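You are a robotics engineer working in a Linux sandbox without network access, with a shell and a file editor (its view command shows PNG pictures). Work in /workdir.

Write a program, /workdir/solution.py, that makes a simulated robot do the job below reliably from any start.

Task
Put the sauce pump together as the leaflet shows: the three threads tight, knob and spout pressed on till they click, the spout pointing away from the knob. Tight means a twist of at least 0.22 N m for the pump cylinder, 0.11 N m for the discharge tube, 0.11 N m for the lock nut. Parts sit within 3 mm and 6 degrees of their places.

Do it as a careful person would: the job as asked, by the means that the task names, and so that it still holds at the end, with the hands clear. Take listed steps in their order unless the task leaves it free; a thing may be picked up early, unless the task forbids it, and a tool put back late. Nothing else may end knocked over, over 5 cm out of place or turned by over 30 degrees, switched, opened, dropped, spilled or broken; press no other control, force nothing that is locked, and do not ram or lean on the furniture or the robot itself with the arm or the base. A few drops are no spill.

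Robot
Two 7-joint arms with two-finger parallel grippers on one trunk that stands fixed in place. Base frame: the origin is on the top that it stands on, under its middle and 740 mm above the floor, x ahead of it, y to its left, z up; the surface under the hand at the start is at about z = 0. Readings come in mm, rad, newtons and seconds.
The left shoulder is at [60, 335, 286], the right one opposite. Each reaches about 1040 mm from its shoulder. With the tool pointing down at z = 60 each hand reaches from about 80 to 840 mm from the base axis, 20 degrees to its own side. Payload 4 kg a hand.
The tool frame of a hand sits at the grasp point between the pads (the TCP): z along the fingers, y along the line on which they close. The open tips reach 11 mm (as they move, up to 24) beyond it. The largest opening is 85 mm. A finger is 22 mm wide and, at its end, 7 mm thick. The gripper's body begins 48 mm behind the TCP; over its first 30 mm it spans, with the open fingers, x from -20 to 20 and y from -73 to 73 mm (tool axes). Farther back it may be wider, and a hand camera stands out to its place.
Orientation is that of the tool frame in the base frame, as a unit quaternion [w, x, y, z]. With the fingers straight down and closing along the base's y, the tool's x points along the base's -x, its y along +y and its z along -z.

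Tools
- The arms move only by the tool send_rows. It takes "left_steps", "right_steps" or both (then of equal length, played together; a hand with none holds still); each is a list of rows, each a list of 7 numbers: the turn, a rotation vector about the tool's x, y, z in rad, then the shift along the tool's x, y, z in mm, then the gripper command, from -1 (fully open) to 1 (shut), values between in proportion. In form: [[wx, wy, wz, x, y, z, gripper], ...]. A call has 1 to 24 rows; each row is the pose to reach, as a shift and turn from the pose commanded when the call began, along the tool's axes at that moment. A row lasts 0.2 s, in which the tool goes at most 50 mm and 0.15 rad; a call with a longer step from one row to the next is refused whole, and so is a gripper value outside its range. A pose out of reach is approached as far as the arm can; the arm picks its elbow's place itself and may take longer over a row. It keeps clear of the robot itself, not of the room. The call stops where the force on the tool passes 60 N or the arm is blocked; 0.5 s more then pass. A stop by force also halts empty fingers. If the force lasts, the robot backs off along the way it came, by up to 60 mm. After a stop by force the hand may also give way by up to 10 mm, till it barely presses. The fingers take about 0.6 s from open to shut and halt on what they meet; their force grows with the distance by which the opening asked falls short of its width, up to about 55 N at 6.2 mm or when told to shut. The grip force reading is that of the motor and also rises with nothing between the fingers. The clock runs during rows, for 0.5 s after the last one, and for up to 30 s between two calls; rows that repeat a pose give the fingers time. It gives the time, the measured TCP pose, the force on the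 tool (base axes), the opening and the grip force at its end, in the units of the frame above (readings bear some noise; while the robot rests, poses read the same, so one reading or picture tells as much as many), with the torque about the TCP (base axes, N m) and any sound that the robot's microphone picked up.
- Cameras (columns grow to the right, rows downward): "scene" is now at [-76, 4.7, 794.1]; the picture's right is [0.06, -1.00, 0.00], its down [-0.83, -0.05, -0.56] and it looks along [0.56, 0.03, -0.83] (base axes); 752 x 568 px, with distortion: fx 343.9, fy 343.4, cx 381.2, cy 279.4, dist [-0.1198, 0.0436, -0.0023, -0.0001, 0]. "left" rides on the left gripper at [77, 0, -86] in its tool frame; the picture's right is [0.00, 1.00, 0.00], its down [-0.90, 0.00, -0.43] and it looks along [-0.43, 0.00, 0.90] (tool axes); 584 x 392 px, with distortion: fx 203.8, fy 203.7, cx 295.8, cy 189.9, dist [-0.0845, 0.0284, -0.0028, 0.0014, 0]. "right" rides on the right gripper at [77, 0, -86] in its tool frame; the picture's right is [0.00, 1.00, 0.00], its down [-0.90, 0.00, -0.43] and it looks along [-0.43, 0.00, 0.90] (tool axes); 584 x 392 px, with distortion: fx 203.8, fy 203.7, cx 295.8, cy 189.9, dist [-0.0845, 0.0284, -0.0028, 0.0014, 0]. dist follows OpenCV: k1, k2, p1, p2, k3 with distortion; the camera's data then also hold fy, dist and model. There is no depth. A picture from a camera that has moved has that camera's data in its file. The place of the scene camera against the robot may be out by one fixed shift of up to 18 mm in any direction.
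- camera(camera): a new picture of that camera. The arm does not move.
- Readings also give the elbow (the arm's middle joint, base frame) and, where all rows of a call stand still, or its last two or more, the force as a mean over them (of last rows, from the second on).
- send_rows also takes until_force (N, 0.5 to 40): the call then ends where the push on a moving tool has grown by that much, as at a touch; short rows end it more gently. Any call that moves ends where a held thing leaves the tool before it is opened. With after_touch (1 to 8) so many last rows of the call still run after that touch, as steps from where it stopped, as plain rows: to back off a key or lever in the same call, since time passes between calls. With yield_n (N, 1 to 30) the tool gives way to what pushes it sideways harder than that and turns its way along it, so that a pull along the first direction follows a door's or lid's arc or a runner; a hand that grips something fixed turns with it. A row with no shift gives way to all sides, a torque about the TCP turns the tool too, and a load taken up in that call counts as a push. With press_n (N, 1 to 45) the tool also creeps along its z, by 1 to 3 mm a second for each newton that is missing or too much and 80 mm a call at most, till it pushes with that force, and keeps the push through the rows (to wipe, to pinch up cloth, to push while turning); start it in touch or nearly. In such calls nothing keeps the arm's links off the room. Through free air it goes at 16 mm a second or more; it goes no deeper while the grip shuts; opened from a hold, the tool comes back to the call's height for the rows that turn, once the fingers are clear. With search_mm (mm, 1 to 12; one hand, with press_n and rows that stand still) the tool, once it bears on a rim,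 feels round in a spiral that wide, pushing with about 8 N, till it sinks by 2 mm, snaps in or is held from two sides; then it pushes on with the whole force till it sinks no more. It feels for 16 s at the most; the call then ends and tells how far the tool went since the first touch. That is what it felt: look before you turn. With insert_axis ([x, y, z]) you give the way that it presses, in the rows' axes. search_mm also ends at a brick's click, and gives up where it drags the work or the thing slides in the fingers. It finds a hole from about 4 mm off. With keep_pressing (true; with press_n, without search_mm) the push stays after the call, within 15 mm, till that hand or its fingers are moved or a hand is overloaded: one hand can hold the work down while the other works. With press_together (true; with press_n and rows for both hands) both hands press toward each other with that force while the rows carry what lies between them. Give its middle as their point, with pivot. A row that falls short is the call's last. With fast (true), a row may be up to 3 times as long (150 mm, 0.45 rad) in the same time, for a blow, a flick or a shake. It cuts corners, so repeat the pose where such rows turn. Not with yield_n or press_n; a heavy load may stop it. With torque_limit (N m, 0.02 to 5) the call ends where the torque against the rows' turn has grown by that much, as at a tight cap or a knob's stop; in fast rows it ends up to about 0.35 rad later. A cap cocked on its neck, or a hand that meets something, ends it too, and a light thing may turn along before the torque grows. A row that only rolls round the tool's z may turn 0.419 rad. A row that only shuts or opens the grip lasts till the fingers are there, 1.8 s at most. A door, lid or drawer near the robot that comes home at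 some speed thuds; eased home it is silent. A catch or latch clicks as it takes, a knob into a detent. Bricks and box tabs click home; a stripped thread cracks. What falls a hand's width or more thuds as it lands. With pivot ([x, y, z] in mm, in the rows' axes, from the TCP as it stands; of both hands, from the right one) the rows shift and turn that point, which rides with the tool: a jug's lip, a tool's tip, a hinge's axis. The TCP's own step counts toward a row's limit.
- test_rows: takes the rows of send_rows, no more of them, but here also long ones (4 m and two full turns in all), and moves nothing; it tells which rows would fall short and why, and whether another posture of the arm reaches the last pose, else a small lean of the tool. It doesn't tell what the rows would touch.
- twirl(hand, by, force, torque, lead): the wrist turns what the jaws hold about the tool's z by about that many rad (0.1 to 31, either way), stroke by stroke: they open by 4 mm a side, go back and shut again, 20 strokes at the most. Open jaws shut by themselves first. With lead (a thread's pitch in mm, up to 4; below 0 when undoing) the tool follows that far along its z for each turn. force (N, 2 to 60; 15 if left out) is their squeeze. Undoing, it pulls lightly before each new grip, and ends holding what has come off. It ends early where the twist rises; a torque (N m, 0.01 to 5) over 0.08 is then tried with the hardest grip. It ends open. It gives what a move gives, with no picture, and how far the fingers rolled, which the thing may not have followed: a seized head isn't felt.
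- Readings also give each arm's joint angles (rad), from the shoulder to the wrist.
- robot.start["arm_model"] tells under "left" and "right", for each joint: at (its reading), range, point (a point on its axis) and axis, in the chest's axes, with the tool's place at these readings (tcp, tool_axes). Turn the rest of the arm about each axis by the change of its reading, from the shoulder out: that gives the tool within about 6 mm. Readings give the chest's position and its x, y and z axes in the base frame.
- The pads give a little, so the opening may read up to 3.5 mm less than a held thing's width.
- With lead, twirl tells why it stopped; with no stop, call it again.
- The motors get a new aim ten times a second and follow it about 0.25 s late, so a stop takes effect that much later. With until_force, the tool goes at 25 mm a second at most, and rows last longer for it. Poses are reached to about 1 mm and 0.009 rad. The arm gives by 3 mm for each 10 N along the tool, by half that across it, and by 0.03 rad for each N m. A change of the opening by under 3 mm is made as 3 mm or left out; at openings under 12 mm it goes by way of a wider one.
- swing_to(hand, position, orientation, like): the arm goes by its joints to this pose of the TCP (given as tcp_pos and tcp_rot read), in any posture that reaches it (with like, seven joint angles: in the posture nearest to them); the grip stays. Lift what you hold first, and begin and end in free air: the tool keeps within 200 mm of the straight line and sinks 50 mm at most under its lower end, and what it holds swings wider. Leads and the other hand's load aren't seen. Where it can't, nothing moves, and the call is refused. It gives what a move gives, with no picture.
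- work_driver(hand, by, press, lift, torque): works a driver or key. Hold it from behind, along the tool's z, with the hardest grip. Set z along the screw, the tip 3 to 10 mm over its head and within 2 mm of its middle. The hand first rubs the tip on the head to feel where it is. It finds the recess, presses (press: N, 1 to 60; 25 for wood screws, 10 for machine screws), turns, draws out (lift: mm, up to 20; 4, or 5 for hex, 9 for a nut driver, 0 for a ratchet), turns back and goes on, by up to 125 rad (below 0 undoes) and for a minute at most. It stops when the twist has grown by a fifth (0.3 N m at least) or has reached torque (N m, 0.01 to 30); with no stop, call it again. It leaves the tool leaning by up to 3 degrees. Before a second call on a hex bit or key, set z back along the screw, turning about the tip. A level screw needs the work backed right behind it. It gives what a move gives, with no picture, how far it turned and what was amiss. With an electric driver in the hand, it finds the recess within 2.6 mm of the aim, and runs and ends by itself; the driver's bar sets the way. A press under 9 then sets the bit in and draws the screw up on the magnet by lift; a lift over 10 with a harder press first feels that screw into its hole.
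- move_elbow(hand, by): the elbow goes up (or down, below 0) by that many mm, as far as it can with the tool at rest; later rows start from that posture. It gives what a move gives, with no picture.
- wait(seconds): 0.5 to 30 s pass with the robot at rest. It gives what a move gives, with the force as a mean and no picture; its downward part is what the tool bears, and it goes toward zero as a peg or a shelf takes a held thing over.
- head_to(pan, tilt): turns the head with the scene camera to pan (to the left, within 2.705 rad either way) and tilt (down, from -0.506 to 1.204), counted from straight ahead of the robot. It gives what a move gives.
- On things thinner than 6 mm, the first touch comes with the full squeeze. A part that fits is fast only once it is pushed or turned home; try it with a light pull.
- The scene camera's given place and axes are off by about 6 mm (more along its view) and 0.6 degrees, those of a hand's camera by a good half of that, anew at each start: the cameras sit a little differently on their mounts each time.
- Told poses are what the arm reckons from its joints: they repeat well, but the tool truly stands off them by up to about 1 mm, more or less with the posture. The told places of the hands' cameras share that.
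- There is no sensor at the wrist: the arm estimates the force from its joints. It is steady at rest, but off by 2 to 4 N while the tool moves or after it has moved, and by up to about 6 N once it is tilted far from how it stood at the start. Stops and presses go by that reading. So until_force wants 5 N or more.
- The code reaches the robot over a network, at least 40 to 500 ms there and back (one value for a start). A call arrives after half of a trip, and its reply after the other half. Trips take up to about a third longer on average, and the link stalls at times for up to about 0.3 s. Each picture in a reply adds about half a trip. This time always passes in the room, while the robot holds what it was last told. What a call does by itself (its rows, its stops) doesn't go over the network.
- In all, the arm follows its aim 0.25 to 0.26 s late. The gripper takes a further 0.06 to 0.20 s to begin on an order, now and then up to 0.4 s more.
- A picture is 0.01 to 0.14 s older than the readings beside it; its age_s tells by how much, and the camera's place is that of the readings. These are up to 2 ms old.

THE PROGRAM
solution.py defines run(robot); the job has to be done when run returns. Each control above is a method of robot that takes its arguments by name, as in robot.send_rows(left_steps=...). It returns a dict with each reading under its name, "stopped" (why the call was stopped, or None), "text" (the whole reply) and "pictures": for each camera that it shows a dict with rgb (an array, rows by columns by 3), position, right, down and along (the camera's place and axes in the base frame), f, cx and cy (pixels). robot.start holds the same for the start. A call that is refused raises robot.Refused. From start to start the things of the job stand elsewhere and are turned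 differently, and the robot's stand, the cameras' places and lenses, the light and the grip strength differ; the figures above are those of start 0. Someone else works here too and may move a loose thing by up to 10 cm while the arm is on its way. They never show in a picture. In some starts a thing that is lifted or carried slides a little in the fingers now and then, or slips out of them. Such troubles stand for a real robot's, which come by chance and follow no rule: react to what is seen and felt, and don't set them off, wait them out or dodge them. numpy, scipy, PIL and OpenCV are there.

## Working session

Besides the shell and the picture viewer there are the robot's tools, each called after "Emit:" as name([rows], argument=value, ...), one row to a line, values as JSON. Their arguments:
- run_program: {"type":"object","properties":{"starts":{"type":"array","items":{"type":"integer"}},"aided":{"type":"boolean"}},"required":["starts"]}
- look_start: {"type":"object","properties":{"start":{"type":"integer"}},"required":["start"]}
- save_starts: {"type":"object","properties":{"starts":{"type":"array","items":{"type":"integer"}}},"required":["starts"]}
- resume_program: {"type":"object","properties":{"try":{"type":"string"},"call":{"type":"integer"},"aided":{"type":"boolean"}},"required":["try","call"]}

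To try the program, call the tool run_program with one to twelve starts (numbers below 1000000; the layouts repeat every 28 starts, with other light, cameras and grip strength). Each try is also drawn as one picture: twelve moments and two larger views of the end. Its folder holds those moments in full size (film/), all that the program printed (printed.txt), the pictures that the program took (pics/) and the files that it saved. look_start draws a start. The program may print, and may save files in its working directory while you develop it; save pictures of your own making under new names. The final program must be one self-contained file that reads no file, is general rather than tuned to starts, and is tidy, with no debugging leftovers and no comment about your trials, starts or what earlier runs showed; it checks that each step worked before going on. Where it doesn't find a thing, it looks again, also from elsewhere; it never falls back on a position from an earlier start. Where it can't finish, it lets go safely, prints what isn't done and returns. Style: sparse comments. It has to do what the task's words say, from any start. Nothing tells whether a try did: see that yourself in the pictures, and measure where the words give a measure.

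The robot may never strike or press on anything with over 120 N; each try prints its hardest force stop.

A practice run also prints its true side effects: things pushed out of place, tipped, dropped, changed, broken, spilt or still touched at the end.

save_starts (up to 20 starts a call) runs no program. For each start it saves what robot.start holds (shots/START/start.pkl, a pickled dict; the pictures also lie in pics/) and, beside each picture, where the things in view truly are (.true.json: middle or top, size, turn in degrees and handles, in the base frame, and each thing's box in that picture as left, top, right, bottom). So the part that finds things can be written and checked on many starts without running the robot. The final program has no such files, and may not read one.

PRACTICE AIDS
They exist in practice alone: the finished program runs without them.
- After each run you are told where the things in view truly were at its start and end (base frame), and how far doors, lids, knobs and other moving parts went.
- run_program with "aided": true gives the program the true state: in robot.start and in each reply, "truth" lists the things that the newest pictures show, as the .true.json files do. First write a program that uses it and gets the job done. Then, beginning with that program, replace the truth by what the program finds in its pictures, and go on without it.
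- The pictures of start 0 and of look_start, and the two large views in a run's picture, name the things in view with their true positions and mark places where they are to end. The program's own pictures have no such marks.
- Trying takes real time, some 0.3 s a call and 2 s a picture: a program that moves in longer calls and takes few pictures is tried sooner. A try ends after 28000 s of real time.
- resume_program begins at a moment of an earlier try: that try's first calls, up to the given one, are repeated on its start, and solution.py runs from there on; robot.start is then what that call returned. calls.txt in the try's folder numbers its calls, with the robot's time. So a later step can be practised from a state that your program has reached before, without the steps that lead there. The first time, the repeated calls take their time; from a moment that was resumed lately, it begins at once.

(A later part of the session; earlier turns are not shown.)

```bash
cd /workdir; cat src/j_handling.py; cat exp/dev.py exp/x1.py exp/x7.py
```

```text
SLACK, LIFT = 12.0, 30.0
DEPTH_TRUST = 0.3  # a single camera tells distance poorly


class Handler(Bench):
    """Picks parts up, turns them the right way up and puts them down."""

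    def chances(self, arm, part, T, ways):
        """For the part at T, per way of holding it: the cost and the part's pose, spun about its axis if it is round."""
        top = np.arctan2(T[2, 1], T[2, 0]) if abs(T[2, 2]) < 0.98 else 0.0
        spins = np.array([T @ roll(top + a) for a in part.spins] if part.round else [T])
        tools = spins[None] @ np.array([way[0] for way in ways])[:, None]
        costs = np.where((tools[..., 2, 2] < 0.03) & (np.abs(tools[..., 2, 1]) < 0.75), 0.0, np.inf)
        costs += 1.5 * np.abs(tools[..., 2, 1]) + 0.8 * (1 + tools[..., 2, 2]) ** 2
        things, widths = self.things(part), np.array([way[1] for way in ways])
        own = [] if isinstance(part, Seal) else part.solids(T)
        for width in set(widths):
            shut, wide = hand_spheres(width), hand_spheres(min(FULLY_OPEN, width + SLACK))
            for spheres, back, up, solids, least in (
                    (shut, 0, 0, self.surfaces(), 1.0), (HAND_BODY, 0, 0, self.surfaces(), 5.0),
                    (shut, 0, 0, own, -0.6), (shut, 0, 0, things, 1.0),
                    (wide, 0, 0, self.surfaces(), 1.0), (wide, 0, 0, things, 1.0), (wide, 25, 0, things + own, 2.0),
                    (wide, 50, 0, things + own, 3.0), (shut, 0, 15, things, 1.5), (shut, 0, LIFT, things, 3.0)):
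                live = np.isfinite(costs) & (widths == width)[:, None]
                room = clearance(carried(spheres, pose(up * UP) @ tools[live] @ pose((0, 0, -back))), solids, 8.0)
                costs[live] += np.where(room < least, np.inf, 0.2 * (8 - room) * (solids is things))
        live = np.isfinite(costs)
        costs[live] += np.maximum(*(arm.effort(tools[live] @ pose((0, 0, -back)), self.solids(part)) for back in (0, 50)))
        return costs.min(axis=1), spins[costs.argmin(axis=1)]

    def plan(self, part, ways, places):
        """The cheapest arm, way, pose of the part now and pose at one of the (pose, cost) places; None if there is none."""
        best = (np.inf, None)
        for arm, now in [(arm, T) for arm in self.arms.values() for T in part.same_poses(part.T)]:
            first, starts = self.chances(arm, part, now, ways)
            first += [way[2] + 2.0 * self.failures.get((part.name, arm.name, way[0].tobytes()), 0) for way in ways]
            first += 0.5 * (gap(arm.T, PARKING[arm.name])[0] < 30)
            for T, extra in places:
                usable = np.flatnonzero(first + extra < best[0])
                if len(usable):
                    second, ends = self.chances(arm, part, T, [ways[k] for k in usable])
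                    total = first[usable] + second + extra
                    k = total.argmin()
                    if total[k] < best[0]:
                        best = (total[k], (arm, ways[usable[k]], starts[usable[k]], ends[k]))
        return best

    def free_spots(self, part, count=3):
        """Places on the board with the most room round them."""
        grid = np.array([(u, v, BOARD_TOP) for u in range(-240, 241, 12) for v in range(-150, 61, 12)], float)
        points = apply(self.board, grid)
        room = np.full(len(grid), 75.0)
        for solid in self.things(part):
            tall = max(solid.T[2, 3] + solid.half[-1] - 40, 0)
            room = np.minimum(room, solid.distance(points + 3 * UP) - min(0.25 * tall, 30))
        worth, spots = room - 0.04 * np.abs(grid[:, 0] - 40) + 0.05 * grid[:, 1], []
        for _ in range(count):
            k = worth.argmax()
            spots.append((points[k], (75 - room[k]) / 30))
            worth[np.linalg.norm(points - points[k], axis=1) < 70] = -np.inf
        return spots

    def put_down_places(self, part, rests, turns):
        """Poses at free spots. Where the fingers need it, a part that can't topple may be let go 4 mm over the board."""
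        places = [(resting(part, rot(UP * turn) @ rest, spot + 4 * UP * (part.height * abs(rest[2, 2]) < 40)), cost)
                  for spot, cost in self.free_spots(part) for rest in rests for turn in turns]
        room = clearance(carried(np.pad(part.skin, ((0, 0), (0, 1))), np.array([T for T, _ in places])), self.things(part))
        return [place for place, space in zip(places, room) if space > 6]

    def next_move(self, part, seat):
        """How to take the part: to its seat if that can be done well, else to a spot where it rests better."""
        direct = self.plan(part, part.grasps(True), [(seat, 0.0)])
        if direct[0] < 7.0:
            return direct[1], True
        ways = part.grasps(False)
        for rests, turns in part.layings():
            places = self.put_down_places(part, rests, turns)
            if not part.round or abs(rests[0][2, 2]) < 0.4:
                places = [(T, cost + self.cost_after(part, self.fallen(part, T), seat)) for T, cost in places]
            cost, plan = self.plan(part, ways, places)
            if plan and (direct[1] is None or (cost < direct[0] + 4 and part.name not in self.moved)):
                return plan, False
        if direct[1] is None:
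            raise Trouble(f"no hand can take the {part.name}")
        return direct[1], True

    def cost_after(self, part, T, seat):
        """What the next move would cost with the part put down at T."""
        before, part.T = part.T, T
        if part.round:
            cost = self.plan(part, part.grasps(False), self.put_down_places(part, part.rests()[:1], [0.0])[:1])[0]
        else:
            cost = self.plan(part, part.grasps(True), [(seat, 0.0)])[0]
        part.T = before
        return cost

    def fallen(self, part, T):
        """How the part comes to rest when it is let go at T, just over the board."""
        axes = axes_from(UP, T[:3, 0]) if T[2, 2] > 0.7 else T[:3, :3]
        return resting(part, axes, np.r_[apply(T, part.middle)[:2], self.board[2, 3] + BOARD_TOP])

    def levelled(self, part):
        """The part's pose, set level on what bears it if it plainly stands there."""
        if part.T[2, 2] < 0.95:
            return part.T
        T = pose(axes=axes_from(UP, part.T[:3, 0]))
        T = shifted(T, part.centre - apply(T, part.middle))
        at_home = part.home is not None and norm(T[:3, 3] - (self.board @ part.home)[:3, 3]) < 4
        space = T[2, 3] - (self.board @ part.home)[2, 3] if at_home else hover(part, T, self.board)
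        foot = apply(inverse(self.board) @ T, part.skin[part.skin[:, 2] < 1])
        borne = (np.abs(foot[:, :2] - BOARD_MIDDLE) < BOARD_HALF).all(axis=1).mean()
        plain = part.T[2, 2] > 0.995 or (part.size < 25 and borne in (0, 1))
        return shifted(T, -space * UP) if plain and abs(space) < 2.5 else part.T

    def examine(self, part, views):
        """Measures a loose part in close views. Tells whether all is still much as it was thought to be."""
        before, others = part.T, self.things(part)
        found = settle_on(part, before, views, others, 3.0, self.board)
        if (part.size < 25 and part.home is None) or found[1] < 0.7:
            found = try_rests(part, found, views, others, self.board)
        if found[1] < 0.8:
            found = polish(part, found, views, others, 12, self.board)
        if part.name == "cylinder":
            flipped = settle_on(part, part.end_over_end(found[0]), views, others, 3.0, self.board)[0]
            if band_contrast(part, flipped, views, others) > band_contrast(part, found[0], views, others) + 0.06:
                found = flipped, found[1]
        gone, centre = self.recheck(views, part), part.centre
        part.T = settle_on(part, found[0], views, others, 1.0, self.board)[0] if found[1] > ALIKE - 0.13 else None
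        if part.T is None:
            self.mistaken.append((part, centre))
            gone.append(centre)
        for point in gone[-1:]:
            self.search_around(views, point)
        self.locate(part, centre)
        part.T = self.levelled(part)
        if part.plain and part.T[:3, 2] @ before[:3, 2] < -0.5:
            part.T = part.end_over_end(part.T)
        if part.round:
            part.T = part.T @ pose(axes=axes_from(UP, part.T[:3, :3].T @ before[:3, 0]))
        far, turned = gap(before @ pose(part.middle), part.T @ pose(part.middle))
        return not gone and far < 5 and turned < 0.15

    def take(self, arm, part, way):
        """Grips the part and lifts it. Tells whether it did, or found things changed first."""
        grip, width, _ = way
        self.make_way(arm)
        arm.grip(FULLY_OPEN if width > 40 else 70.0)
        tool = part.T @ grip
        views = self.study(arm, tool @ pose((0, 0, -50)), part.centre, [tool, shifted(tool, LIFT * UP)])
        if not views:
            raise Trouble(f"the {arm.name} hand can't get at the {part.name}")
        if not self.examine(part, views):
            return False
        before = part.T
        self.close_on(arm, part, way)
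        arm.move(shifted(arm.aim, LIFT * UP), shift=8.0)
        self.check_grip(arm)
        if arm.pinching and not self.shows_held(arm, [arm.picture()]):
            self.let_go(arm)
            part.T = before
        return arm.part is part

    def shows_held(self, arm, views):
        self.measure_held(arm, views)
        return tint(arm.part, arm.held, [views[-1].in_hand()], ()) > 0.45

    def sunk(self, tools, width):
        """How far the tool must be raised at each pose for the hand to clear the board and the table."""
        return np.maximum(0.0, 1.2 - clearance(carried(hand_spheres(width), tools), self.surfaces()))

    def off_ground(self, tool, width):
        return shifted(tool, UP * self.sunk(tool[None], width)[0])

    def pinch_lightly(self, arm, seal, width):
        """Shuts on the seal, and anew a little wider till the motor feels next to nothing."""
        squeezes = seal.on_peg if seal.T[2, 3] > self.board[2, 3] + BOARD_TOP + 4 else seal.off_peg
        opening = width - squeezes[0]
        squeezes.rotate(-1)
        arm.grip(opening)
        for _ in range(7):
            if arm.squeeze < 1.0:
                return
            opening += 0.25 + 0.06 * min(arm.squeeze, 8.0)
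            arm.grip(width + 7)
            arm.grip(opening)

    def close_on(self, arm, part, way):
        grip, width, _ = way
        tool = self.off_ground(part.T @ grip, width)
        arm.opening = min(FULLY_OPEN, width + SLACK)
        arm.travel(tool @ pose((0, 0, -45)), self.solids(), [tool, shifted(tool, LIFT * UP)])
        if arm.move(tool, shift=8.0, until_force=12.0):
            arm.move(tool @ pose((0, 0, -50)))
            raise Trouble(f"the fingers met something at the {part.name}")
        arm.settle(tool, 0.6, 2)
        if isinstance(part, Seal) and width > part.WALL:
            self.pinch_lightly(arm, part, width)
        else:
            arm.grip(max(0.0, width - part.squeeze))
        held = inverse(arm.T) @ part.T
        held[1, 3] -= apply(held @ grip, UP * (finger_reach(width) - 5))[1]
        arm.part, arm.held, arm.gripped, arm.touched, part.T = part, held, arm.width, False, None
        self.handled.add(part.name)
        self.released.discard(part.name)
        if not -5.0 < arm.width - width < 2.5 or (arm.squeeze < 5.0 and not arm.pinching):
            self.let_go(arm)
            raise Trouble(f"the fingers missed the {part.name}")

    def check_grip(self, arm):
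        if arm.width < arm.gripped - 1.5 or (arm.squeeze < 2.5 and not arm.pinching):
            raise Dropped(f"the {arm.part.name} slipped from the fingers")

    def let_go(self, arm):
        """Opens the hand and draws it back."""
        part = arm.part
        part.T, arm.part = arm.T @ arm.held, None
        arm.grip(min(FULLY_OPEN, arm.gripped + SLACK + 2))
        arm.aim = arm.T
        arm.move(arm.aim @ pose((0, 0, -50)), shift=15.0)

    def measure_held(self, arm, views):
        """Finds how the part sits between the fingers. It may have slid downward or swung round."""
        part, views = arm.part, [view.in_hand() for view in views]
        pivot = apply(inverse(arm.held), (0, 0, finger_reach(arm.width) - 7))
        down = axes_from(-arm.T[2, :3] * (1, 0, 1))
        turns = np.array([0.01, 0.03, 0.01]) * (not isinstance(part, Ball))
        spin = freedom(0, (0, 0, 0.04 * isinstance(part, Spout)), arm.held[:3, :3])
        free = np.hstack([freedom((0.9, 0.9, 0.15), axes=down), freedom(0, turns), spin])
        T, support = fit(part.shape, arm.held, views, free, pivot=pivot, layer=part.layer)
        deeper = (T[:3, 3] - arm.held[:3, 3]) @ down[:, 0]
        found = (shifted(T, -(1 - DEPTH_TRUST) * deeper * down[:, 0]), support)
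        for slid in (3.0, 8.0):
            free = np.hstack([freedom((0.25, 0.8, 3.0), axes=down), freedom(0, turns * (1, 2, 1))])
            T, support = fit(part.shape, shifted(arm.held, slid * down[:, 2]), views, free, pivot=pivot, layer=part.layer)
            if support > found[1] + 0.04 and (apply(T, part.middle) - apply(arm.held, part.middle)) @ down[:, 2] > 1.5:
                found, arm.touched = (T, support), False
        for swing in (0.25, -0.25, 0.5, -0.5) if found[1] < 0.7 * part.usual and turns.any() else ():
            start = motion(np.r_[0, 0, 0, swing * EY], apply(arm.held, pivot)) @ arm.held
            free = np.hstack([freedom((1.0, 0.8, 2.0), axes=down), freedom(0, turns * (1, 3, 1))])
            T, support = fit(part.shape, start, views, free, pivot=pivot, layer=part.layer)
            if support > found[1] + 0.12:
                found = (T, support)
        arm.held = found[0]
        return found[1]

    def tool_for(self, arm, T):
        """The tool's pose that brings the held part to T; a round part may be spun about its axis."""
        return T @ inverse(arm.held)

    def put_down(self, arm, T):
        part, tool = arm.part, self.tool_for(arm, T)
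        arm.travel(shifted(tool, LIFT * UP), self.solids(), [tool, tool @ pose((0, 0, -50))])
        self.check_grip(arm)
        self.measure_held(arm, [arm.picture()])
        tool = self.off_ground(self.tool_for(arm, shifted(T, -(hover(part, T, self.board) + 0.3) * UP)), arm.gripped)
        arm.move(shifted(tool, 6 * UP), shift=10.0)
        arm.move(arm.aimed_at(tool), shift=1.6, until_force=8.0)
        self.let_go(arm)
        part.T = self.fallen(part, T)
        self.moved.add(part.name)

    def fetch(self, part, seat):
        """Gets the part into a hand that can mount it. Gives the arm, and the seat's pose spun to suit that hand."""
        for _ in range(8):
            self.locate(part)
            (arm, way, part.T, end), final = self.next_move(part, seat)
            key = (part.name, arm.name, way[0].tobytes())
            self.failures[key] = self.failures.get(key, 0) + 1
            taken = self.take(arm, part, way)
            self.failures[key] -= 1
            if taken and final:
                return arm, end
            if taken:
< truncated lines 274-277 >
...t_aside(self, arm):
        """Puts the held part down at a free spot, lying or standing as it is held."""
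        part = arm.part
        now = (arm.T @ arm.held)[:3, :3]
        rests = [axes_from(rest[:, 2], now[:, 0]) if part.round and abs(rest[2, 2]) > 0.99 else rest
                 for rest in part.rests() if not 0.09 < abs(rest[2, 2]) < 0.99 or not part.round]
        places = [(T @ roll(spin), cost) for T, cost in self.put_down_places(part, rests, SPINS[::2])
                  for spin in (SPINS[::4] if part.round and abs(T[2, 2]) < 0.99 else (0,))]
        tools = np.array([self.tool_for(arm, T) for T, _ in places])
        costs = arm.effort(tools, self.solids()) + [cost + gap(arm.T, T)[1] for (_, cost), T in zip(places, tools)]
        opening = min(FULLY_OPEN, arm.gripped + SLACK + 2)
        fall = self.sunk(tools, opening)
        costs += np.where(fall < 8, fall, np.inf)
        costs[clearance(carried(hand_spheres(opening), tools), self.things()) < 1] = np.inf
        if not np.isfinite(costs.min()):
            raise Trouble(f"there is no room to put the {part.name} down")
        self.put_down(arm, places[costs.argmin()][0])

    def look_again(self, part):
        """Finds a loose part anew, from above."""
        near, part.T = part.centre * (1, 1, 0), None
        self.locate(part, near)
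import pickle,time,os,glob,json,traceback,functools,sys
np.set_printoptions(suppress=True,precision=2,linewidth=200)
LOG=open('log.txt','a',buffering=1)
CALLS=[0]; CAP=[2000]; THUMBS=[]; BENCH=[None]
_p=print
def log(*a): _p(f"[{BENCH[0].state['clock']:.0f}s c{CALLS[0]}]",*a,file=LOG)
class Spy:
    def __init__(s,r): s.r=r; s.start=r.start; s.Refused=r.Refused
    def __getattr__(s,n):
        f=getattr(s.r,n)
        def g(**k):
            CALLS[0]+=1
            if CALLS[0]==CAP[0]: raise RuntimeError('dev cap')
            try: r=f(**k)
            except s.Refused as e: log('REFUSED',n,e); raise
            if n!='camera':
                extra=[l for l in r['text'].splitlines() if not re.match(r'(clock|left_|right_|chest|head|left joints|right joints)',l) and l.strip()]
                extra=[l for l in extra if 'as was asked' not in l and 'amount asked' not in l and not l.startswith('stops so far')]
                if extra or n not in('send_rows','move_elbow'): log('  >',n,{a:b for a,b in k.items() if 'steps' not in a and a not in('position','orientation','like')},' | '.join(extra).replace('the commanded pose','').replace(' is now the measured one','')[:300].split('now lies')[0])
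            return r
        return g
def thumb(view,items,c,text,half=45,solids=()):
    x,y=np.clip(np.int32(view.project(np.array(c,float))),0,[583,391]); x0,y0=x-half,y-half; sc=240/(2*half)
    im=cv2.copyMakeBorder(view.rgb[...,::-1],300,300,300,300,0)[y0+300:y0+300+2*half,x0+300:x0+300+2*half]
    im=cv2.resize(im,(240,240),interpolation=cv2.INTER_CUBIC)
    for k,(shape,T) in enumerate(items):
        p,_,_=shape.edges(apply(inverse(T),view.eye)); p=apply(T,p)
        for uv in view.project(p[view.sees(p,solids)]) if len(p) else ():
            cv2.circle(im,tuple(np.int32(((uv-(x0,y0)+.5)*sc-.5)*8)),7,((0,255,0),(255,0,255),(255,255,0))[k%3],-1,cv2.LINE_AA,3)
    text=f'{len(THUMBS)} {text}'
    cv2.putText(im,text,(2,13),0,.45,(0,0,0),3); cv2.putText(im,text,(2,13),0,.45,(255,255,255),1)
    os.makedirs('th',exist_ok=True); cv2.imwrite(f'th/{len(THUMBS):03d}.jpg',im); THUMBS.append(text); return len(THUMBS)-1
def half_for(view,part,T): return int(np.clip(1.15*part.size*204/norm(view.eye-apply(T,part.middle))+12,35,150))
def inB(T,p=(0,0,0)): return apply(inverse(BENCH[0].board)@T,p).round(1)
def tilt(T): return round(float(np.degrees(np.arccos(np.clip(T[2,2],-1,1)))),1)
def after(cls,name):
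    def deco(h):
        f=getattr(cls,name)
        @functools.wraps(f)
        def g(s,*a,**k):
            t=time.process_time()
            try: r=f(s,*a,**k)
            except (Trouble,Dropped) as e: log('  !',name,e); raise
            h(s,r,time.process_time()-t,*a,**k); return r
        setattr(cls,name,g)
    return deco
@after(Bench,'search')
def _(s,r,t,views,*a): log(f'search {t:.1f}s',len(views),'views; missing',[p.name for p in s.loose() if p.T is None])
@after(Bench,'get_bearings')
def _(s,r,t):
    log(f'bearings {t:.1f}s',s.board[:3,3],[(a.correction[:3,3]) for a in s.arms.values()])
    log('  ',' | '.join(f'{p.name} {inB(p.T,p.middle).round().astype(int)} t{tilt(p.T):.0f}' for p in s.parts.values() if p.T is not None))
@after(Bench,'recheck')
def _(s,r,t,*a):
    if r: log('GONE',[apply(inverse(s.board),c).round() for c in r],[p.name for p in s.loose() if p.T is None])
@after(Handler,'next_move')
def _(s,r,t,part,seat):
    (arm,way,T,end),final=r; G=T@way[0]; E=end@way[0]
    log(f'plan {part.name} {t:.1f}s',arm.name,'final' if final else f'to {inB(end)} t{tilt(end)}','w',way[1],'pitch',round(180-tilt(way[0])),'tool tilt',round(180-tilt(G)),'->',round(180-tilt(E)),'from',inB(T,part.middle),'t',tilt(T))
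@after(Handler,'examine')
def _(s,r,t,part,views):
    k=[thumb(v,[(part.shape,part.T)],part.centre,part.name,half_for(v,part,part.T)) for v in views]
    log(f'examine {part.name} {t:.1f}s',r,inB(part.T,part.middle),'t',tilt(part.T),'like %.2f'%settle_on(part,part.T,views,s.things(part),1.,s.board)[1],'th',k)
@after(Handler,'take')
def _(s,r,t,arm,part,way):
    if r: log('taken',part.name,'width %.1f/%.1f now %.1f'%(arm.gripped,way[1],arm.width),'grip',s.state[arm.name+'_gripper_force'])
_mh=Handler.measure_held
def mh(s,arm,views,*a):
    h=arm.held; r=_mh(s,arm,views,*a); p=arm.part; v=views[-1].in_hand()
    k=thumb(v,[(p.shape,arm.held)],apply(arm.held,p.middle),'held '+p.name,half_for(v,p,arm.held))
    log('held',p.name,'%.2f'%r,'d',apply(arm.held,p.middle)-apply(h,p.middle),np.degrees(rotvec(arm.held[:3,:3]@h[:3,:3].T)).round(1),'end',arm.held[:3,3],'th',k); return r
Handler.measure_held=mh
import types
_m=sys.modules['solmod']=types.ModuleType('solmod')
for _c in (Arm,Part,Ball,Seal,Plate,Spout,Solid,Shape,Kinematics,View): _c.__module__='solmod'; setattr(_m,_c.__name__,_c)
def save(s,tag):
    d={k:v for k,v in s.__dict__.items() if k!='robot'}; r=s.robot; d['state']={k:v for k,v in s.state.items() if k!='pictures'}
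    for a in s.arms.values(): a.robot=a.rig=None
    pickle.dump((d,CALLS[0],s.state['clock']),open(f'ck_{CALLS[0]}.pkl','wb'))
    for a in s.arms.values(): a.robot,a.rig=r,s
    log('=== checkpoint',tag)
VIEWS=[]
_pic=Arm.picture
def pic(arm):
    v=_pic(arm); os.makedirs('vw',exist_ok=True); d={k:x for k,x in v.__dict__.items() if k not in('arm','rgb')}; d['png']=cv2.imencode('.png',v.rgb)[1]; d['hand']=arm.name
    pickle.dump(d,open(f'vw/{CALLS[0]}.pkl','wb')); return v
Arm.picture=pic
def begin(robot,cls):
    r=Spy(robot)
    if 'arm_model' in robot.start and robot.start['clock']==0:
        s=BENCH[0]=cls(r); return s,True
    st=os.getcwd().split('start')[-1]; C=[]
    for f in sorted(glob.glob(f'/workdir/runs/*_start{st}/ck_*.pkl'))[::-1][:60]:
        try: d,c,clock=pickle.load(open(f,'rb'))
        except Exception: continue
        C.append((abs(clock-robot.start['clock'])+sum(norm(np.subtract(d['state'][h+'_tcp_pos'],robot.start[h+'_tcp_pos'])) for h in HANDS),f))
    d,c,clock=pickle.load(open(min(C)[1],'rb')); print('checkpoint',min(C))
    s=BENCH[0]=cls.__new__(cls); s.released=set(); s.handled=set(); s.doubted=[]; s.unsure=[]; s.locked=False; s.__dict__.update(d); s.moved=set(s.moved); s.robot=r; s.state=robot.start; CALLS[0]=c
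    for a in s.arms.values(): a.robot,a.rig=r,s; a.touched=False; a.kin.low[3]=0.2
    if isinstance(getattr(s,'last',None),str): s.last=s.arms[s.last]
    s.plate=s.parts['bridge plate']
    for p in kit():
        q=s.parts[p.name]; q.__class__=p.__class__; q.__dict__.update({k:v for k,v in p.__dict__.items() if k not in('T','seat') and not (k=='sided' and k in q.__dict__)})
    return s,False
def truth(s,cam,*names):
    T=s.robot.camera(camera=cam).get('truth') or []
    return [(t['name'][-8:],apply(inverse(s.board),t['centre']).round(1).tolist(),t['yaw'],t['tilt'],t['foot_top_z']) for t in T if t['name'] in names]
TW=[]; YAWS=[False]
_send=Arm.send
def send(arm,goals,**o):
    r=_send(arm,goals,**o)
    if 'torque_limit' in o: log('   stroke',len(goals),'z %.1f'%arm.T[2,3],'F',arm.force.round(),'M %.2f'%arm.reading('torque')[2],'w',arm.width,'g',arm.reading('gripper_force'),'STOP' if r else '')
    return r
Arm.send=send
TN={'white ball':'large valve ball','blue ball':'small valve ball','seal':'cylinder seal','cylinder':'pump cylinder','first collar':'gauging collar','second collar':'gauging collar','spring':'return spring','washer':'spring washer','knob':'pump knob','spout':'pump spout'}
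AIDED=[False]
def tr(s,arm,*parts): return truth(s,arm.name,*[TN.get(n,n) for n in parts]) if AIDED[0] else ''
def st(s,arm,tag='',*more):
    log(tag,'tcp',inB(arm.T),'yaw %.1f t%.1f'%(np.degrees(np.arctan2(arm.T[1,0],arm.T[0,0])),180-tilt(arm.T)),'F',arm.force,'w',arm.width,*more)
@after(Assembler,'sight_pump')
def _(s,r,t,V):
    shape=s.pump(); top=apply(s.body.T,(0,0,max(q.seat[2,3]+q.height for q in s.mounted())*.7)); s.V=V
    log(f'pump {t:.1f}s sup {s.support:.2f} moved {r:.1f}',inB(s.body.T)[:2],np.degrees(rotvec((inverse(s.board)@s.body.T)[:3,:3]))[2].round(1),[thumb(v,[(shape,s.body.T)],top,'pump',90) for v in V])
@after(Assembler,'sight_mouth')
def _(s,r,t,V,u,mouth):
    v=V[-1]; near=s.pump().around(np.array([u,0,mouth]),30.); log('mouth off (tool)',v.tool[:3,:3].T@r,[thumb(v,[(near,shifted(s.body.T,r))],apply(s.body.T,(u,0,mouth)),'mouth',40)])
@after(Assembler,'probe')
def _(s,r,t,arm,entry,depth):
    x=''
    if AIDED[0]:
        L=s.robot.camera(camera=arm.name).get('truth') or []; T={t['name']:t for t in L}; p=arm.part; n=TN.get(p.name,p.name)
        me=min([t for t in L if t['name']==n],key=lambda t:norm(np.array(t['centre'])-arm.T[:3,3]),default=None); end=apply(inverse(s.body.T),(arm.T@arm.held)[:3,3])
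        tg='discharge tube' if p.name in('lock nut','spout') else 'plunger' if end[2]>112 and p.name!='plunger' else 'pump cylinder' if p.name=='plunger' else 'pump body'
        if me and tg in T:
            c=np.array(T[tg]['centre'],float)
            if tg=='pump body': c+=heading(np.radians(T[tg]['yaw']))*(BIG_PORT if end[0]<0 else SMALL_PORT)
            if p.name=='bridge plate': c+=s.body.T[:3,0]*24
            if p.name=='spout': c+=s.body.T[:3,0]*28.3
            lev=axes_from(UP,np.cross(entry[:3,1],UP)); e=lev.T@(np.array(me['centre'])-c); x=f"ERR {e[0]:.1f} {e[1]:.1f} tilt {me['tilt']} z {me['foot_top_z']} tgtilt {T[tg]['tilt']}"
    log(f'   probe {arm.part.name} sunk {r:.1f}/{depth:.1f} end',apply(inverse(s.body.T),(arm.T@arm.held)[:3,3]).round(1),'F',arm.force.round(),x)
@after(Assembler,'holds_fast')
def _(s,r,t,arm): log('   fast',r)
@after(Assembler,'push')
def _(s,r,t,arm,lowest,limit): log('   push',*PU,'lowest %.1f'%lowest,'w',arm.width,'CLICK' if s.clicked() else 'no click',tr(s,arm,'knob','spout','pump body')); PU.clear()
PU=[]
_mv=Arm.move
def mv(arm,*g,**o):
    r=_mv(arm,*g,**o)
    if o.get('shift')==1.0: PU.append('%.1f:%.0f'%(arm.T[2,3],arm.force[2]))
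    return r
Arm.move=mv
@after(Assembler,'insert')
def _(s,r,t,arm,*a): pass
@after(Assembler,'tighten')
def _(s,r,t,arm,th,n,enough): log('   tighten',r,'need %.2f'%enough,*TW,tr(s,arm,arm.part.name,'pump body','bridge plate')); TW.clear()
_ins=Assembler.inspect
def ins(s,part):
    ok,D=_ins(s,part); T=part.T@D; like=s.likeness
    log(f'inspect {part.name} like {like:.2f} d',D[:3,3].round(1),'rot',np.degrees(rotvec(D[:3,:3])).round(1),[thumb(v,[(part.shape,T)],apply(T,part.middle),'is '+part.name,half_for(v,part,T)) for v in s.V],ok); return ok,D
Assembler.inspect=ins
@after(Assembler,'carry_out')
def _(s,r,t,name,*a):
    log(tr(s,s.last,name,'pump body',*(['bridge plate','plunger'] if name in('lock nut','guide bush','spout') else []))); s.V=None; save(s,name)
_print=print
def print(*a,**k):
    _print(*a,**k)
    if not k and BENCH[0]: log('PRINT',*a)
@after(Assembler,'swivel')
def _(s,r,t,part,turn): log('swivel',part.name,'%.1f'%np.degrees(turn),tr(s,s.last,'bridge plate','pump body','lock nut','discharge tube','spout'))
@after(Assembler,'true_plate')
def _(s,r,t,*a): log('true_plate hole',apply(s.parts['bridge plate'].seat,BIG_PORT*EX).round(1),tr(s,s.last,'bridge plate','pump body','lock nut','discharge tube','pump cylinder'))
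LASTT=[None]
_cam=Spy.__getattr__
def _ga(s,n):
    g=_cam(s,n)
    if n!='camera': return g
    def h(**k):
        r=g(**k); LASTT[0]=r.get('truth'); return r
    return h
Spy.__getattr__=_ga
def yaws(*names):
    T={t['name']:t['yaw'] for t in LASTT[0] or []}
    return '/'.join('%g'%T[n] if n in T else '?' for n in names)
@after(Assembler,'follow')
def _(s,r,t,arm,T,spread):
    x='M%.0f w%.1f g%.0f (%.1f)'%(100*arm.reading('torque')[2],arm.width,arm.reading('gripper_force'),np.degrees(yaw(inverse(s.board)@r)))
    n=s.plate.seat is not None
    if AIDED[0]: x+=' z%.1f '%arm.T[2,3]+yaws('pump body',*['discharge tube','bridge plate']*n,TN.get(arm.part.name,arm.part.name))
    TW.append(x+';')
def run(robot):
    s,fresh=begin(robot,Assembler); P=s.parts; AIDED[0]='truth' in s.robot.camera(camera='left')
    try:
        if fresh: s.get_bearings(); save(s,'bearings')
        for name,*step in s.steps():
            if P[name].seat is None: s.carry_out(name,*step)
        print('DONE',s.unsure)
    except Exception: log(traceback.format_exc()); print(traceback.format_exc()[-200:])
    if s.fixtures: s.stand_clear()
STAGE={174:('first collar',12,14),176:('washer',8,-13),179:('guide bush',8,12),181:('lock nut',6,-10),182:('seal',8,6),184:('second collar',-48,-10),187:('knob',8,8),188:('spring',8,14)}
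def run(robot):
    s,fresh=begin(robot,Assembler); P=s.parts; AIDED[0]='truth' in s.robot.camera(camera='left')
    todo=[STAGE.get(int(os.getcwd().split('start')[-1]))]
    hv=Assembler.hover
    def hover_(s,arm,seat,mouth):
        V=hv(s,arm,seat,mouth)
        if todo[0] and todo[0][0]==arm.part.name:
            name,u,v=todo[0]; todo[0]=None; top=BODY_TOP if s.plate.seat is None else PLATE_TOP
            for h in (8,20,35,50,70,100):
                tool=s.tool_for(arm,s.body.T@pose((u,v,top+h),seat[:3,:3]))
                if clearance(carried(hand_spheres(arm.gripped+14),tool[None]),s.solids())[0]>2:
                    try: arm.travel(tool,s.solids(),insist=False); break
                    except Trouble: pass
            log('STAGED DROP',name,h); arm.send([arm.aim]); arm.opening=arm.gripped+10; arm.send([arm.aim]*2); raise Dropped('staged drop')
        return V
    Assembler.hover=hover_
    try:
        if fresh: s.get_bearings(); save(s,'bearings')
        for name,*step in s.steps():
            if P[name].seat is None: s.carry_out(name,*step)
        print('DONE',s.unsure)
    except Exception: log(traceback.format_exc()); print(traceback.format_exc()[-200:])
    if s.fixtures: s.stand_clear()
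```

```bash
cd /workdir; for d in runs/061_* runs/062_* runs/063_*; do [ -f $d/log.txt ] && echo "$(basename $d): $(grep -E 'probe guide bush sunk .*/2.5|inspect guide bush|taken guide bush|PRINT guide' $d/log.txt | sed -E 's/.*sunk ([-0-9.]+)\/2.5.*/\1/; s/.*inspect guide bush like ([0-9.]+) d \[ *[-0-9.]+ +[-0-9.]+ +([-0-9.]+) *\].*/[z\2]/; s/.*taken.*/T/; s/.*PRINT.*/!/' | tr '\n' ' ')"; done; grep -n "bush" src/g_parts.py; sed -n 1,110p src/g_parts.py
```

```text
061_start123: 
061_start124: 
061_start125: 
061_start127: 
061_start128: 
061_start132: 
062_start140: T 3.4 [z1.1] 
062_start141: ! T 3.3 [z-0.] 
062_start142: T 0.5 3.7 [z0.3] 
062_start143: T ! ! T -0.6 3.4 [z0.2] 
062_start144: T T -0.8 -0.9 -1.0 -0.9 -0.7 -0.7 -0.7 -0.9 -0.9 -0.6 -0.5 -0.5 -0.5 [z5.4] ! [z5.4] -0.6 0.2 0.0 0.2 0.2 0.3 0.3 0.3 0.2 0.1 0.3 0.3 3.4 [z0.9] 
062_start145: 
062_start147: T -0.0 2.9 [z-0.] 
062_start149: T 3.5 [z0.] 
062_start150: T 3.7 [z0.8] 
062_start158: T 3.7 [z0.2] 
062_start163: T 3.1 [z1.4] 
062_start167: T T 2.6 [z0.7] 
063_start174: T 0.5 0.6 0.7 0.5 0.7 0.9 1.2 0.7 0.6 0.6 0.5 0.8 1.0 0.7 0.9 0.5 1.7 [z4.] ! [z5.5] 3.1 [z0.1] 
063_start176: T 3.7 [z-0.1] 
063_start179: T ! T 0.3 0.8 0.6 0.8 1.5 [z3.9] ! [z5.2] 1.5 [z4.1] ! [z3.3] 2.8 [z3.8] ! [z3.9] 2.4 [z3.5] ! [z4.] 2.1 [z3.6] ! [z3.8] 2.7 [z5.2] ! [z3.7] 3.1 [z4.7] ! 
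063_start181: T 3.0 [z1.] 
063_start182: T 0.1 0.4 0.2 3.3 [z0.8] 
063_start184: T T 4.0 [z0.4] 
063_start187: T T 3.6 [z2.1] 
063_start188: T T 0.3 0.2 0.5 0.3 3.8 [z2.] 
063_start189: T 3.8 [z0.7] 
063_start190: T 4.6 [z1.2] 
063_start193: T 0.7 3.6 [z0.8] 
063_start194: T 2.9 [z0.6] 
192:    bush = lathe((4.2, 0), (9.2, 0), (9.2, 5.2), (14, 5.2), (14, 15), (4.2, 15))
208:        Part("guide bush", bush, "white", [(10.1, 14, (4, 2, 1))], (0, 45, 90, 135, 180), (25, 32), squeeze=4.0),
BOARD_TOP, BODY_TOP = 12.0, 26.0
BOARD_MIDDLE, BOARD_HALF = np.array([0.0, -45.0]), np.array([290.0, 140.0])
BIG_PORT, SMALL_PORT = -24.0, 38.0
SPINS = np.arange(16) * np.pi / 8
PEGS = [(250, -50, 3, 21), (125, -50, 5.2, 21), (210, 30, 5.2, 27), (150, 35, 9.2, 23), (-200, -120, 3, 21),
        (-195, -50, 4.6, 25), (0, -105, 6.5, 15), (-60, -105, 7.5, 15), (-240, 35, 20, 22), (-130, -105, 16, 25),
        (60, -105, 4, 25), (-258.3, -120, 4, 25), (-258.3, -55, 4, 25), (165, -135, 18, 20), (245, -135, 18, 20)]


def ring(bore, radius, height):
    return lathe((bore, 0), (radius, 0), (radius, height), (bore, height))


BOARD = block((*BOARD_MIDDLE, BOARD_TOP / 2), (*BOARD_HALF, BOARD_TOP / 2), 12)
BODY = (block((0, 0, 18.8), (56.1, 27.1, 6.8))
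        + lathe((15.3, BODY_TOP), (15.3, 38), (9.5, 38)).moved(pose((BIG_PORT, 0, 0)))
        + lathe((10.3, BODY_TOP), (10.3, 38), (8, 38)).moved(pose((SMALL_PORT, 0, 0))))
LEAFLET = (block((0, 0, 148.5), (210, 1.5, 148.5), 15).moved(pose((0, -95, 1), rot(-0.47 * EX)))
           + block((0, 0, 1), (210, 96, 1), 15))


def grasp(centre, width, depth, pitch=0.0, side=1, azimuth=0.0):
    """The tool in a part's frame: leaning by pitch from the part's top, the tips `depth` past the centre."""
    z = -np.cos(pitch) * UP - np.sin(pitch) * heading(azimuth)
    y = side * heading(azimuth + np.pi / 2)
    return pose(centre + z * (depth - finger_reach(width)), np.column_stack([np.cross(y, z), y, z]))


class Part:
    """A part of the pump. Its frame stands on the middle of its lower end, as it is mounted.

    grips: height, radius and tip depths of each place that the fingers can take; the first one serves to mount it.
    tilts: the angles of its axis at which it can rest. leans: those of the hand when it is mounted.
    usual: how well it matches a picture of itself. marked: which of its solids bear the colour.
    """

    pace = 0.5

    def __init__(self, name, shape, colour, grips, tilts=(0,), leans=(0,), home=None, squeeze=7.0, layer="tones",
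                 usual=0.6, marked=slice(None)):
        self.name, self.shape, self.colour, self.grips = name, shape, colour, grips
        self.tilts, self.leans, self.home = np.radians(tilts), np.radians(leans), home and pose(home)
        self.squeeze, self.layer, self.usual, self.marked = squeeze, layer, usual, marked
        self.round, self.spins, self.T, self.seat = bool(grips), SPINS, None, None
        self.plain, self.sided = self.round and len(shape.solids) == 1 and not home, False
        self.skin = skin(shape.solids)
        self.middle = (self.skin.min(axis=0) + self.skin.max(axis=0)) / 2
        self.size = np.linalg.norm(self.skin - self.middle, axis=1).max()
        self.height = self.skin[:, 2].max()

    @cached_property
    def core(self):
        """Points just under its coloured surface."""
        sizes = [(s.T, s.half + s.margin) for s in self.shape.solids[self.marked]]
        return thinned(skin([Solid(T, np.maximum(half - 3, 0.45 * half)) for T, half in sizes]), 24)

    @property
    def centre(self):
        return apply(self.T, self.middle)

    def solids(self, T=None):
        return [s.moved(self.T if T is None else T) for s in self.shape.solids]

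    def grasps(self, mounting):
        """Each way to hold it: the tool's pose in its frame, the width held and a cost."""
        pitches = self.leans if mounting else np.radians(np.arange(0, 181, 15))
        asides = (0,) if self.size > 25 else (0, 6, -6) if mounting else (0, 6, -6, 8.5, -8.5)
        return [(grasp(z * UP, 2 * radius, depth, pitch, side) @ pose(aside * EX), 2 * radius,
                 0.5 * k + 0.4 * j + 2.5 * (depth < 1.5) + 2.0 * pitch * mounting + 0.25 * abs(aside))
                for k, (z, radius, depths) in enumerate(self.grips[:1] if mounting else self.grips)
                for j, depth in enumerate(depths) for pitch in pitches for side in (1, -1)
                for aside in (asides if pitch or not mounting or len(self.tilts) == 1 else (0,))]

    def rests(self):
        return [rot(EY * tilt) for tilt in self.tilts]

    def layings(self):
        """Ways to put it down, the best first: rests and headings. A squat part rights itself from a lean."""
        if not self.round:
            return [(self.rests()[:2], SPINS[::2])]
        lean = 0.6 * np.arctan2(self.skin[self.skin[:, 2] < 1, 0].max(), self.middle[2])
        lying = [rest for rest in self.rests() if abs(rest[2, 2]) < 0.4]
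        return ([(self.rests()[:1], [0.0])] + [([rot(EY * min(lean, 0.7))], SPINS[::2])] * int(lean > 0.45)
                + [([rest], SPINS[::2]) for rest in lying[:1]])

    def end_over_end(self, T):
        return T @ pose(UP * self.height, rot(EX * np.pi))

    def same_poses(self, T):
        """The pose, and the opposite one if nothing is known to tell the ends apart."""
        return [T, self.end_over_end(T)] if self.plain and not self.sided and abs(T[2, 2]) < 0.9 else [T]


class Ball(Part):
    def __init__(self, name, radius, colour):
        super().__init__(name, ball(radius), colour, [(radius, radius, (4.0, 2.0))], leans=(0, 20, 40), squeeze=3.0)
        self.shape.solids = [Solid(pose(UP * radius), (0, 0), radius)]
        self.middle, self.size, self.height, self.plain = UP * radius, radius, 2 * radius, False
        self.skin = self.middle + radius * np.vstack([np.eye(3), -np.eye(3)])


class Seal(Part):
    """A soft ring. To be mounted it is pinched across, very lightly and best by its flats; the squeezes are tried in turn.
    Where it leans on something, it is taken by its wall and laid flat."""

    pace, WALL = 0.25, 8.7

    def __init__(self):
        super().__init__("seal", ring(16.8, 22.5, 5), "red", [(2.5, 22.5, (9, 1.3))], (0, 40), home=(-130, -105, 20), squeeze=3.0)
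        self.home, self.spins = self.home @ roll(np.radians(15)), np.radians(np.arange(0, 360, 30))
```

```bash
cd /workdir; cat src/h_search.py
```

```text
def open_pixels(view, solids):
    """1 where the picture shows the table or what lies on it, 0 where one of the solids is in the way."""
    rows, columns = view.rgb.shape[:2]
    uv = np.stack(np.meshgrid(np.arange(1, columns, 3.0), np.arange(1, rows, 3.0)), 2)
    rays = cv2.undistortPoints(((uv - view.centre) / view.focal).reshape(-1, 1, 2), np.eye(3), view.dist)[:, 0]
    rays, eye = np.column_stack([rays, np.ones(len(rays))]) @ view.place[:3, :3].T, view.eye
    ground = eye + rays * (eye[2] / np.maximum(-rays[:, 2:], 0.2))
    free = rays[:, 2] < -0.2
    for solid in solids:
        free[free] = ~solid.hides(ground[free], eye, 2.5)
    return cv2.resize(free.reshape(uv.shape[:2]).astype(np.float32), (columns, rows))


def resting(part, axes, place):
    """The part's pose with its middle over the place and its lowest point at the place's height."""
    lowest = (part.skin @ axes.T)[:, 2].min() if not isinstance(part, Ball) else (axes @ part.middle)[2] - part.size
    return pose(place - (axes @ part.middle) * (1, 1, 0) - lowest * UP, axes)


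class Search:
    """Edges and colours of several views, gathered on level planes, in which outlines are tried everywhere."""

    CELL, STEP, LEVELS, BINS, RIM = 2.0, 6.0, 11, 8, 46

    def __init__(self, views, board, known, low, high):
        self.board = board
        self.grid = np.stack(np.meshgrid(*[np.arange(a, b, self.CELL) for a, b in zip(low, high)], [0.0]), -1)[:, :, 0]
        rows, columns = self.grid.shape[:2]
        rims = [bar((*(BOARD_MIDDLE + BOARD_HALF * a), 8), (*(BOARD_MIDDLE + BOARD_HALF * b), 8), 0.5, 4).moved(board)
                for a, b in (((1, 1), (1, -1)), ((1, -1), (-1, -1)), ((-1, -1), (-1, 1)), ((-1, 1), (1, 1)))]
        layers = [(v, open_pixels(v, v.blinds + known), open_pixels(v, rims)) for v in views]
        self.edges = np.zeros((self.LEVELS, self.BINS, rows + 2 * self.RIM, columns + 2 * self.RIM), np.int8)
        self.colours = np.zeros((self.LEVELS, len(COLOURS)) + self.edges.shape[2:], np.int8)
        inner = np.s_[self.RIM:-self.RIM, self.RIM:-self.RIM]
        for level in range(self.LEVELS):
            points = apply(board, self.grid + UP * level * self.STEP).astype(np.float32)
            total = sum(self.contribution(points, *layer) for layer in layers)
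            mean = total[..., 1:3] / (total[..., :1] + 0.02)
            for k in range(self.BINS):
                angle = 2 * np.pi * k / self.BINS
                along = cv2.GaussianBlur(mean[..., 0] * np.cos(angle) + mean[..., 1] * np.sin(angle), (0, 0), 0.6)
                self.edges[level, k][inner] = 100 * np.clip(along, -0.15, 0.6)
            self.colours[level][(slice(None), *inner)] = np.moveaxis(total[..., 4:] / (total[..., 3:4] + 0.02), 2, 0) / 2.55

    def contribution(self, points, view, free, off_rims):
        coarse = points[::4, ::4]
        way = view.eye - coarse
        far = np.linalg.norm(way, axis=2)
        wide = np.stack(np.meshgrid(np.arange(points.shape[1]) / 4, np.arange(points.shape[0]) / 4), 2).astype(np.float32)
        spread = cv2.remap(np.dstack([view.project(coarse), (way[..., 2] / far) ** 4 * (250 / far) ** 2]).astype(np.float32),
                           wide, None, cv2.INTER_LINEAR, borderMode=cv2.BORDER_REPLICATE)
        uv = np.ascontiguousarray(spread[..., :2])
        weight = cv2.erode(cv2.remap(free, uv, None, cv2.INTER_LINEAR), np.ones((3, 3))) * spread[..., 2]
        tones = sample(view.tones, uv)
        gx, gy = (cv2.Sobel(tones, cv2.CV_32F, *d, scale=0.125) for d in ((1, 0), (0, 1)))
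        scale = 1 / ((gx * gx + gy * gy).sum(2) + 0.035**2)
        ones, trust = np.ones_like(weight), sample(off_rims, uv)
        found = [trust, (gy * gy - gx * gx).sum(2) * scale * trust, -2 * (gx * gy).sum(2) * scale * trust]
        return np.dstack(found + [ones, cv2.remap(view.colours, uv, None, cv2.INTER_NEAREST)]) * weight[..., None]

    def mean(self, maps, points, kinds):
        rows, columns = self.grid.shape[:2]
        total = np.zeros((rows, columns), np.int16)
        cells = np.round(points / (self.CELL, self.CELL, self.STEP)).astype(int) + (self.RIM, self.RIM, 0)
        for (x, y, level), kind in zip(cells, kinds):
            total += maps[min(level, self.LEVELS - 1), kind, y:y + rows, x:x + columns]
        return total * np.float32(0.01 / len(points))

    def proposals(self, part, count):
        """The likeliest few poses of the part for each way that it can rest."""
        outside = (np.abs(self.grid[..., :2] - BOARD_MIDDLE) - BOARD_HALF).max(axis=2)
        surfaces = [(BOARD_TOP, outside < 0.5 * part.size), (0.0, outside > -0.5 * part.size)]
        inner, found = part.core, []
        for rest in part.rests():
            base = resting(part, rest, np.zeros(3))
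            shape = part.shape.moved(base)
            points, tangents, _ = shape.edges(UP * 3000)
            if (points[:, 2] < 54).sum() < 12:
                points, tangents = shape.creases[:, :3], shape.creases[:, 3:6]
            keep = thinned(np.flatnonzero(points[:, 2] < 54), 70)
            points, slopes = points[keep], np.arctan2(tangents[keep, 1], tangents[keep, 0])
            inside = apply(base, inner)
            inside = inside[inside[:, 2] < 54]
            turns = 1 if part.round and abs(rest[2, 2]) > 0.99 else int(1.3 * part.size) + 4
            best, poses, which = np.zeros(outside.shape, np.float32), [], np.zeros(outside.shape, np.int16)
            for yaw in np.linspace(0, 2 * np.pi, turns, endpoint=False):
                bins = np.round((slopes + yaw) * self.BINS / np.pi).astype(int) % self.BINS
                for height, allowed in surfaces:
                    T = pose(UP * height, rot(UP * yaw))
                    tint = self.mean(self.colours, apply(T, inside), [COLOURS.index(part.colour)] * len(inside))
                    outline = self.mean(self.edges, apply(T, points), bins)
                    score = (0.3 * tint**2 if part.colour == "wire" else (outline + 0.03) * (0.1 + tint)) * allowed
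                    which[score > best] = len(poses)
                    best = np.maximum(best, score)
                    poses.append(T @ base)
            peaks = np.argwhere((best == cv2.dilate(best, np.ones((7, 7)))) & (best > 0.02))
            peaks = sorted(map(tuple, peaks), key=lambda at: -best[at])[:count]
            found += [(best[at], self.board @ pose(self.grid[at]) @ poses[which[at]]) for at in peaks]
        top = max((score for score, _ in found), default=0)
        return [T for score, T in found if score > 0.3 * top]


def tint(part, T, views, solids):
    """How far the pictures show the part's colour where it would be."""
    points, seen = apply(T, part.core), []
    for view in views:
        uv = view.project(points[view.sees(points, solids)]).round().astype(int)
        seen += list(view.colours[uv[:, 1], uv[:, 0], COLOURS.index(part.colour)])
    return float(np.sum(seen)) / 255 / (len(seen) + 1)


def perches(part, spots, views, solids):
    """For each way that a small part can rest, the pose over one of the spots where its colour shows best."""
    found = []
    for rest in [rest for rest in part.rests() if not 0.1 < abs(rest[2, 2]) < 0.99]:
        base = resting(part, rest, np.zeros(3))
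        points, suits, count = (spots[:, None] + apply(base, part.core)).reshape(-1, 3), 0.0, 0
        for view in views:
            seen = view.sees(points, solids).reshape(len(spots), -1)
            colours = sample(view.colours[..., COLOURS.index(part.colour)], view.project(points).reshape(len(spots), -1, 2))
            suits, count = suits + (colours * seen).sum(axis=1) / 255, count + seen.sum(axis=1)
        scores = suits / (count + 10)
        if scores.max() > 0.4:
            turns = SPINS[:1] if abs(rest[2, 2]) > 0.99 else SPINS[::2]
            found += [resting(part, rot(UP * turn) @ rest, spots[scores.argmax()]) for turn in turns]
    return found


def band_contrast(cylinder, T, views, solids):
    """How much darker the cylinder looks where its knurled band should be than at its other end."""
    shades = ([], [])
    for view in views:
        x, y, _ = apply(inverse(T), view.eye)
        patch = np.array([20.5 * heading(np.arctan2(y, x) + a) + z * UP for a in np.linspace(-0.9, 0.9, 9) for z in (-3, 0, 3)])
        for shade, height in zip(shades, (9.0, cylinder.height - 9.0)):
            points = apply(T, patch + height * UP)
            shade += list(sample(view.tones, view.project(points)[None])[0, view.sees(points, solids), 0])
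    return np.mean(shades[1]) - np.mean(shades[0]) if min(map(len, shades)) > 10 else 0.0


def hover(part, T, board):
    """How far the part's lowest point is over the board or the table."""
    points = apply(inverse(board) @ T, part.skin if not isinstance(part, Ball) else [part.middle])
    ground = BOARD_TOP * (np.abs(points[:, :2] - BOARD_MIDDLE) < BOARD_HALF - 2).all(axis=1)
    return (points[:, 2] - ground).min() - part.size * isinstance(part, Ball)


def settle_on(part, T, views, solids, spread, board):
    """Fits a resting part near T to the views. Gives its pose and its likeness, about 1 for the real thing."""
    points, chosen = apply(T, part.core), []
    for view in sorted(views, key=lambda v: norm(v.eye - points.mean(axis=0))):
        if len(chosen) < 4 and view.sees(points, solids, 10).mean() > 0.35:
            chosen.append(view)
    if isinstance(part, Ball):
        turns = np.zeros((6, 0))
    elif part.round:
        flat = abs(T[2, 2]) > 0.99 and part.height > 0.8 * part.size
        turn = spread * (0.012 if flat else min(0.06, 2.0 / part.size))
        turns = freedom(0, (turn, turn, 0), T[:3, :3])
    else:
        turns = freedom(0, spread * 0.035)
    free = np.hstack([freedom((spread, spread, min(spread, 3.0))), turns])
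    T, support = fit(part.shape, T, chosen, free, solids, layer=part.layer)
    space = hover(part, T, board)
    if chosen and 0.8 < abs(space) and space < 4:
        sight = unit(sum(unit(view.eye - apply(T, part.middle)) for view in chosen))
        down = fit(part.shape, shifted(T, -space * sight / max(sight[2], 0.5)), chosen,
                   np.hstack([freedom((1.5, 1.5, 0.2)), 0.3 * turns]), solids, layer=part.layer, tries=200)
        T, support = down if space < -1.5 or down[1] > 0.88 * support else (T, support)
    mirrors = part.colour == "steel" and part.round and abs(T[2, 2]) > 0.98
    return T, support * (0.25 + 0.75 * max(tint(part, T, chosen, solids), 0.65 * mirrors)) / part.usual


def try_rests(part, found, views, solids, board):
    """Tries the fit again with a round part resting in each of its ways."""
    T = found[0]
    turns = np.arctan2(T[1, 2], T[0, 2]) + SPINS[::4]
    place = np.r_[apply(T, part.middle)[:2], apply(T, part.skin)[:, 2].min() - hover(part, T, board)]
    for rest in part.rests() if part.round and not isinstance(part, Ball) else ():
        for turn in turns if abs(rest[2, 2]) < 0.99 else turns[:1]:
            rival = settle_on(part, resting(part, rot(UP * turn) @ rest, place), views, solids, 3.0, board)
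            found = rival if rival[1] > found[1] + 0.06 else found
    return found


def polish(part, found, views, solids, tries, board):
    """Tries the fit again from turned poses, for a part that leans on something."""
    rng = np.random.default_rng(2)
    for _ in range(0 if isinstance(part, Ball) else tries):
        T = found[0]
        start = motion(np.r_[0, 0, 0, rng.normal(size=3) * min(0.4, 9 / part.size)], apply(T, part.middle)) @ T
        found = max(found, settle_on(part, start, views, solids, 3.5, board), key=lambda f: f[1])
    return found


def find_board(views):
    """The board's rough pose, from its colour; it may be the wrong way round."""
    grid = np.stack(np.meshgrid(np.arange(0, 1100, 3.0), np.arange(-600, 600, 3.0), [BOARD_TOP]), -1)[:, :, 0]
    votes = np.zeros(grid.shape[:2])
    for view in views:
        uv = view.project(grid).astype(np.float32)
        hue, depth, light = np.moveaxis(cv2.cvtColor(sample(view.rgb, uv), cv2.COLOR_RGB2HSV), 2, 0)
        yellow = (hue > 15) & (hue < 38) & (depth > 120) & (light > 40)
        votes += (yellow - 0.4) * cv2.remap(open_pixels(view, view.blinds), uv, None, cv2.INTER_NEAREST)
    mask = cv2.morphologyEx(np.uint8(votes > 0), cv2.MORPH_OPEN, np.ones((3, 3)))
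    count, labels, stats, _ = cv2.connectedComponentsWithStats(mask)
    if count < 2:
        return None
    centre, size, angle = cv2.minAreaRect(grid[labels == 1 + np.argmax(stats[1:, 4])][:, :2].astype(np.float32))
    if np.abs(np.sort(size)[::-1] - 2 * BOARD_HALF).max() > 45:
        return None
    return pose((*centre, 0), rot(UP * np.radians((angle + 90 * (size[0] < size[1])) % 180))) @ pose((*-BOARD_MIDDLE, 0))


def find_leaflet(view, board, views):
    """The leaflet's pose behind the board, roughly from the scene's view and then from the others."""
    poses = np.array([board @ pose((u, v, 0), rot(UP * yaw)) for u in range(-200, 201, 12) for v in range(220, 340, 8)
                      for yaw in np.arange(-0.4, 0.41, 0.04)], np.float32)
    points, tangents, _ = LEAFLET.edges(apply(inverse(board @ pose((0, 270, 0))), view.eye))
    keep = thinned(np.arange(len(points)), 70)
    tones, scores = cv2.GaussianBlur(view.tones[..., 0], (0, 0), 1.5), []
    for batch in np.array_split(poses, 20):
        uv, ahead = (view.project(p @ batch[:, :3, :3].transpose(0, 2, 1) + batch[:, None, :3, 3])
                     for p in (points[keep], points[keep] + tangents[keep]))
        across = 2.5 * unit(ahead - uv)[..., ::-1] * (1, -1)
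        scores.append(np.minimum(np.abs(sample(tones, uv + across) - sample(tones, uv - across)), 0.15).mean(axis=1))
    rough = poses[np.argsort(-np.concatenate(scores))[:24:4]].astype(float)
    return max((fit(LEAFLET, T, views, freedom((18, 14, 0), (0, 0, 0.03))) for T in rough), key=lambda f: f[1])
```

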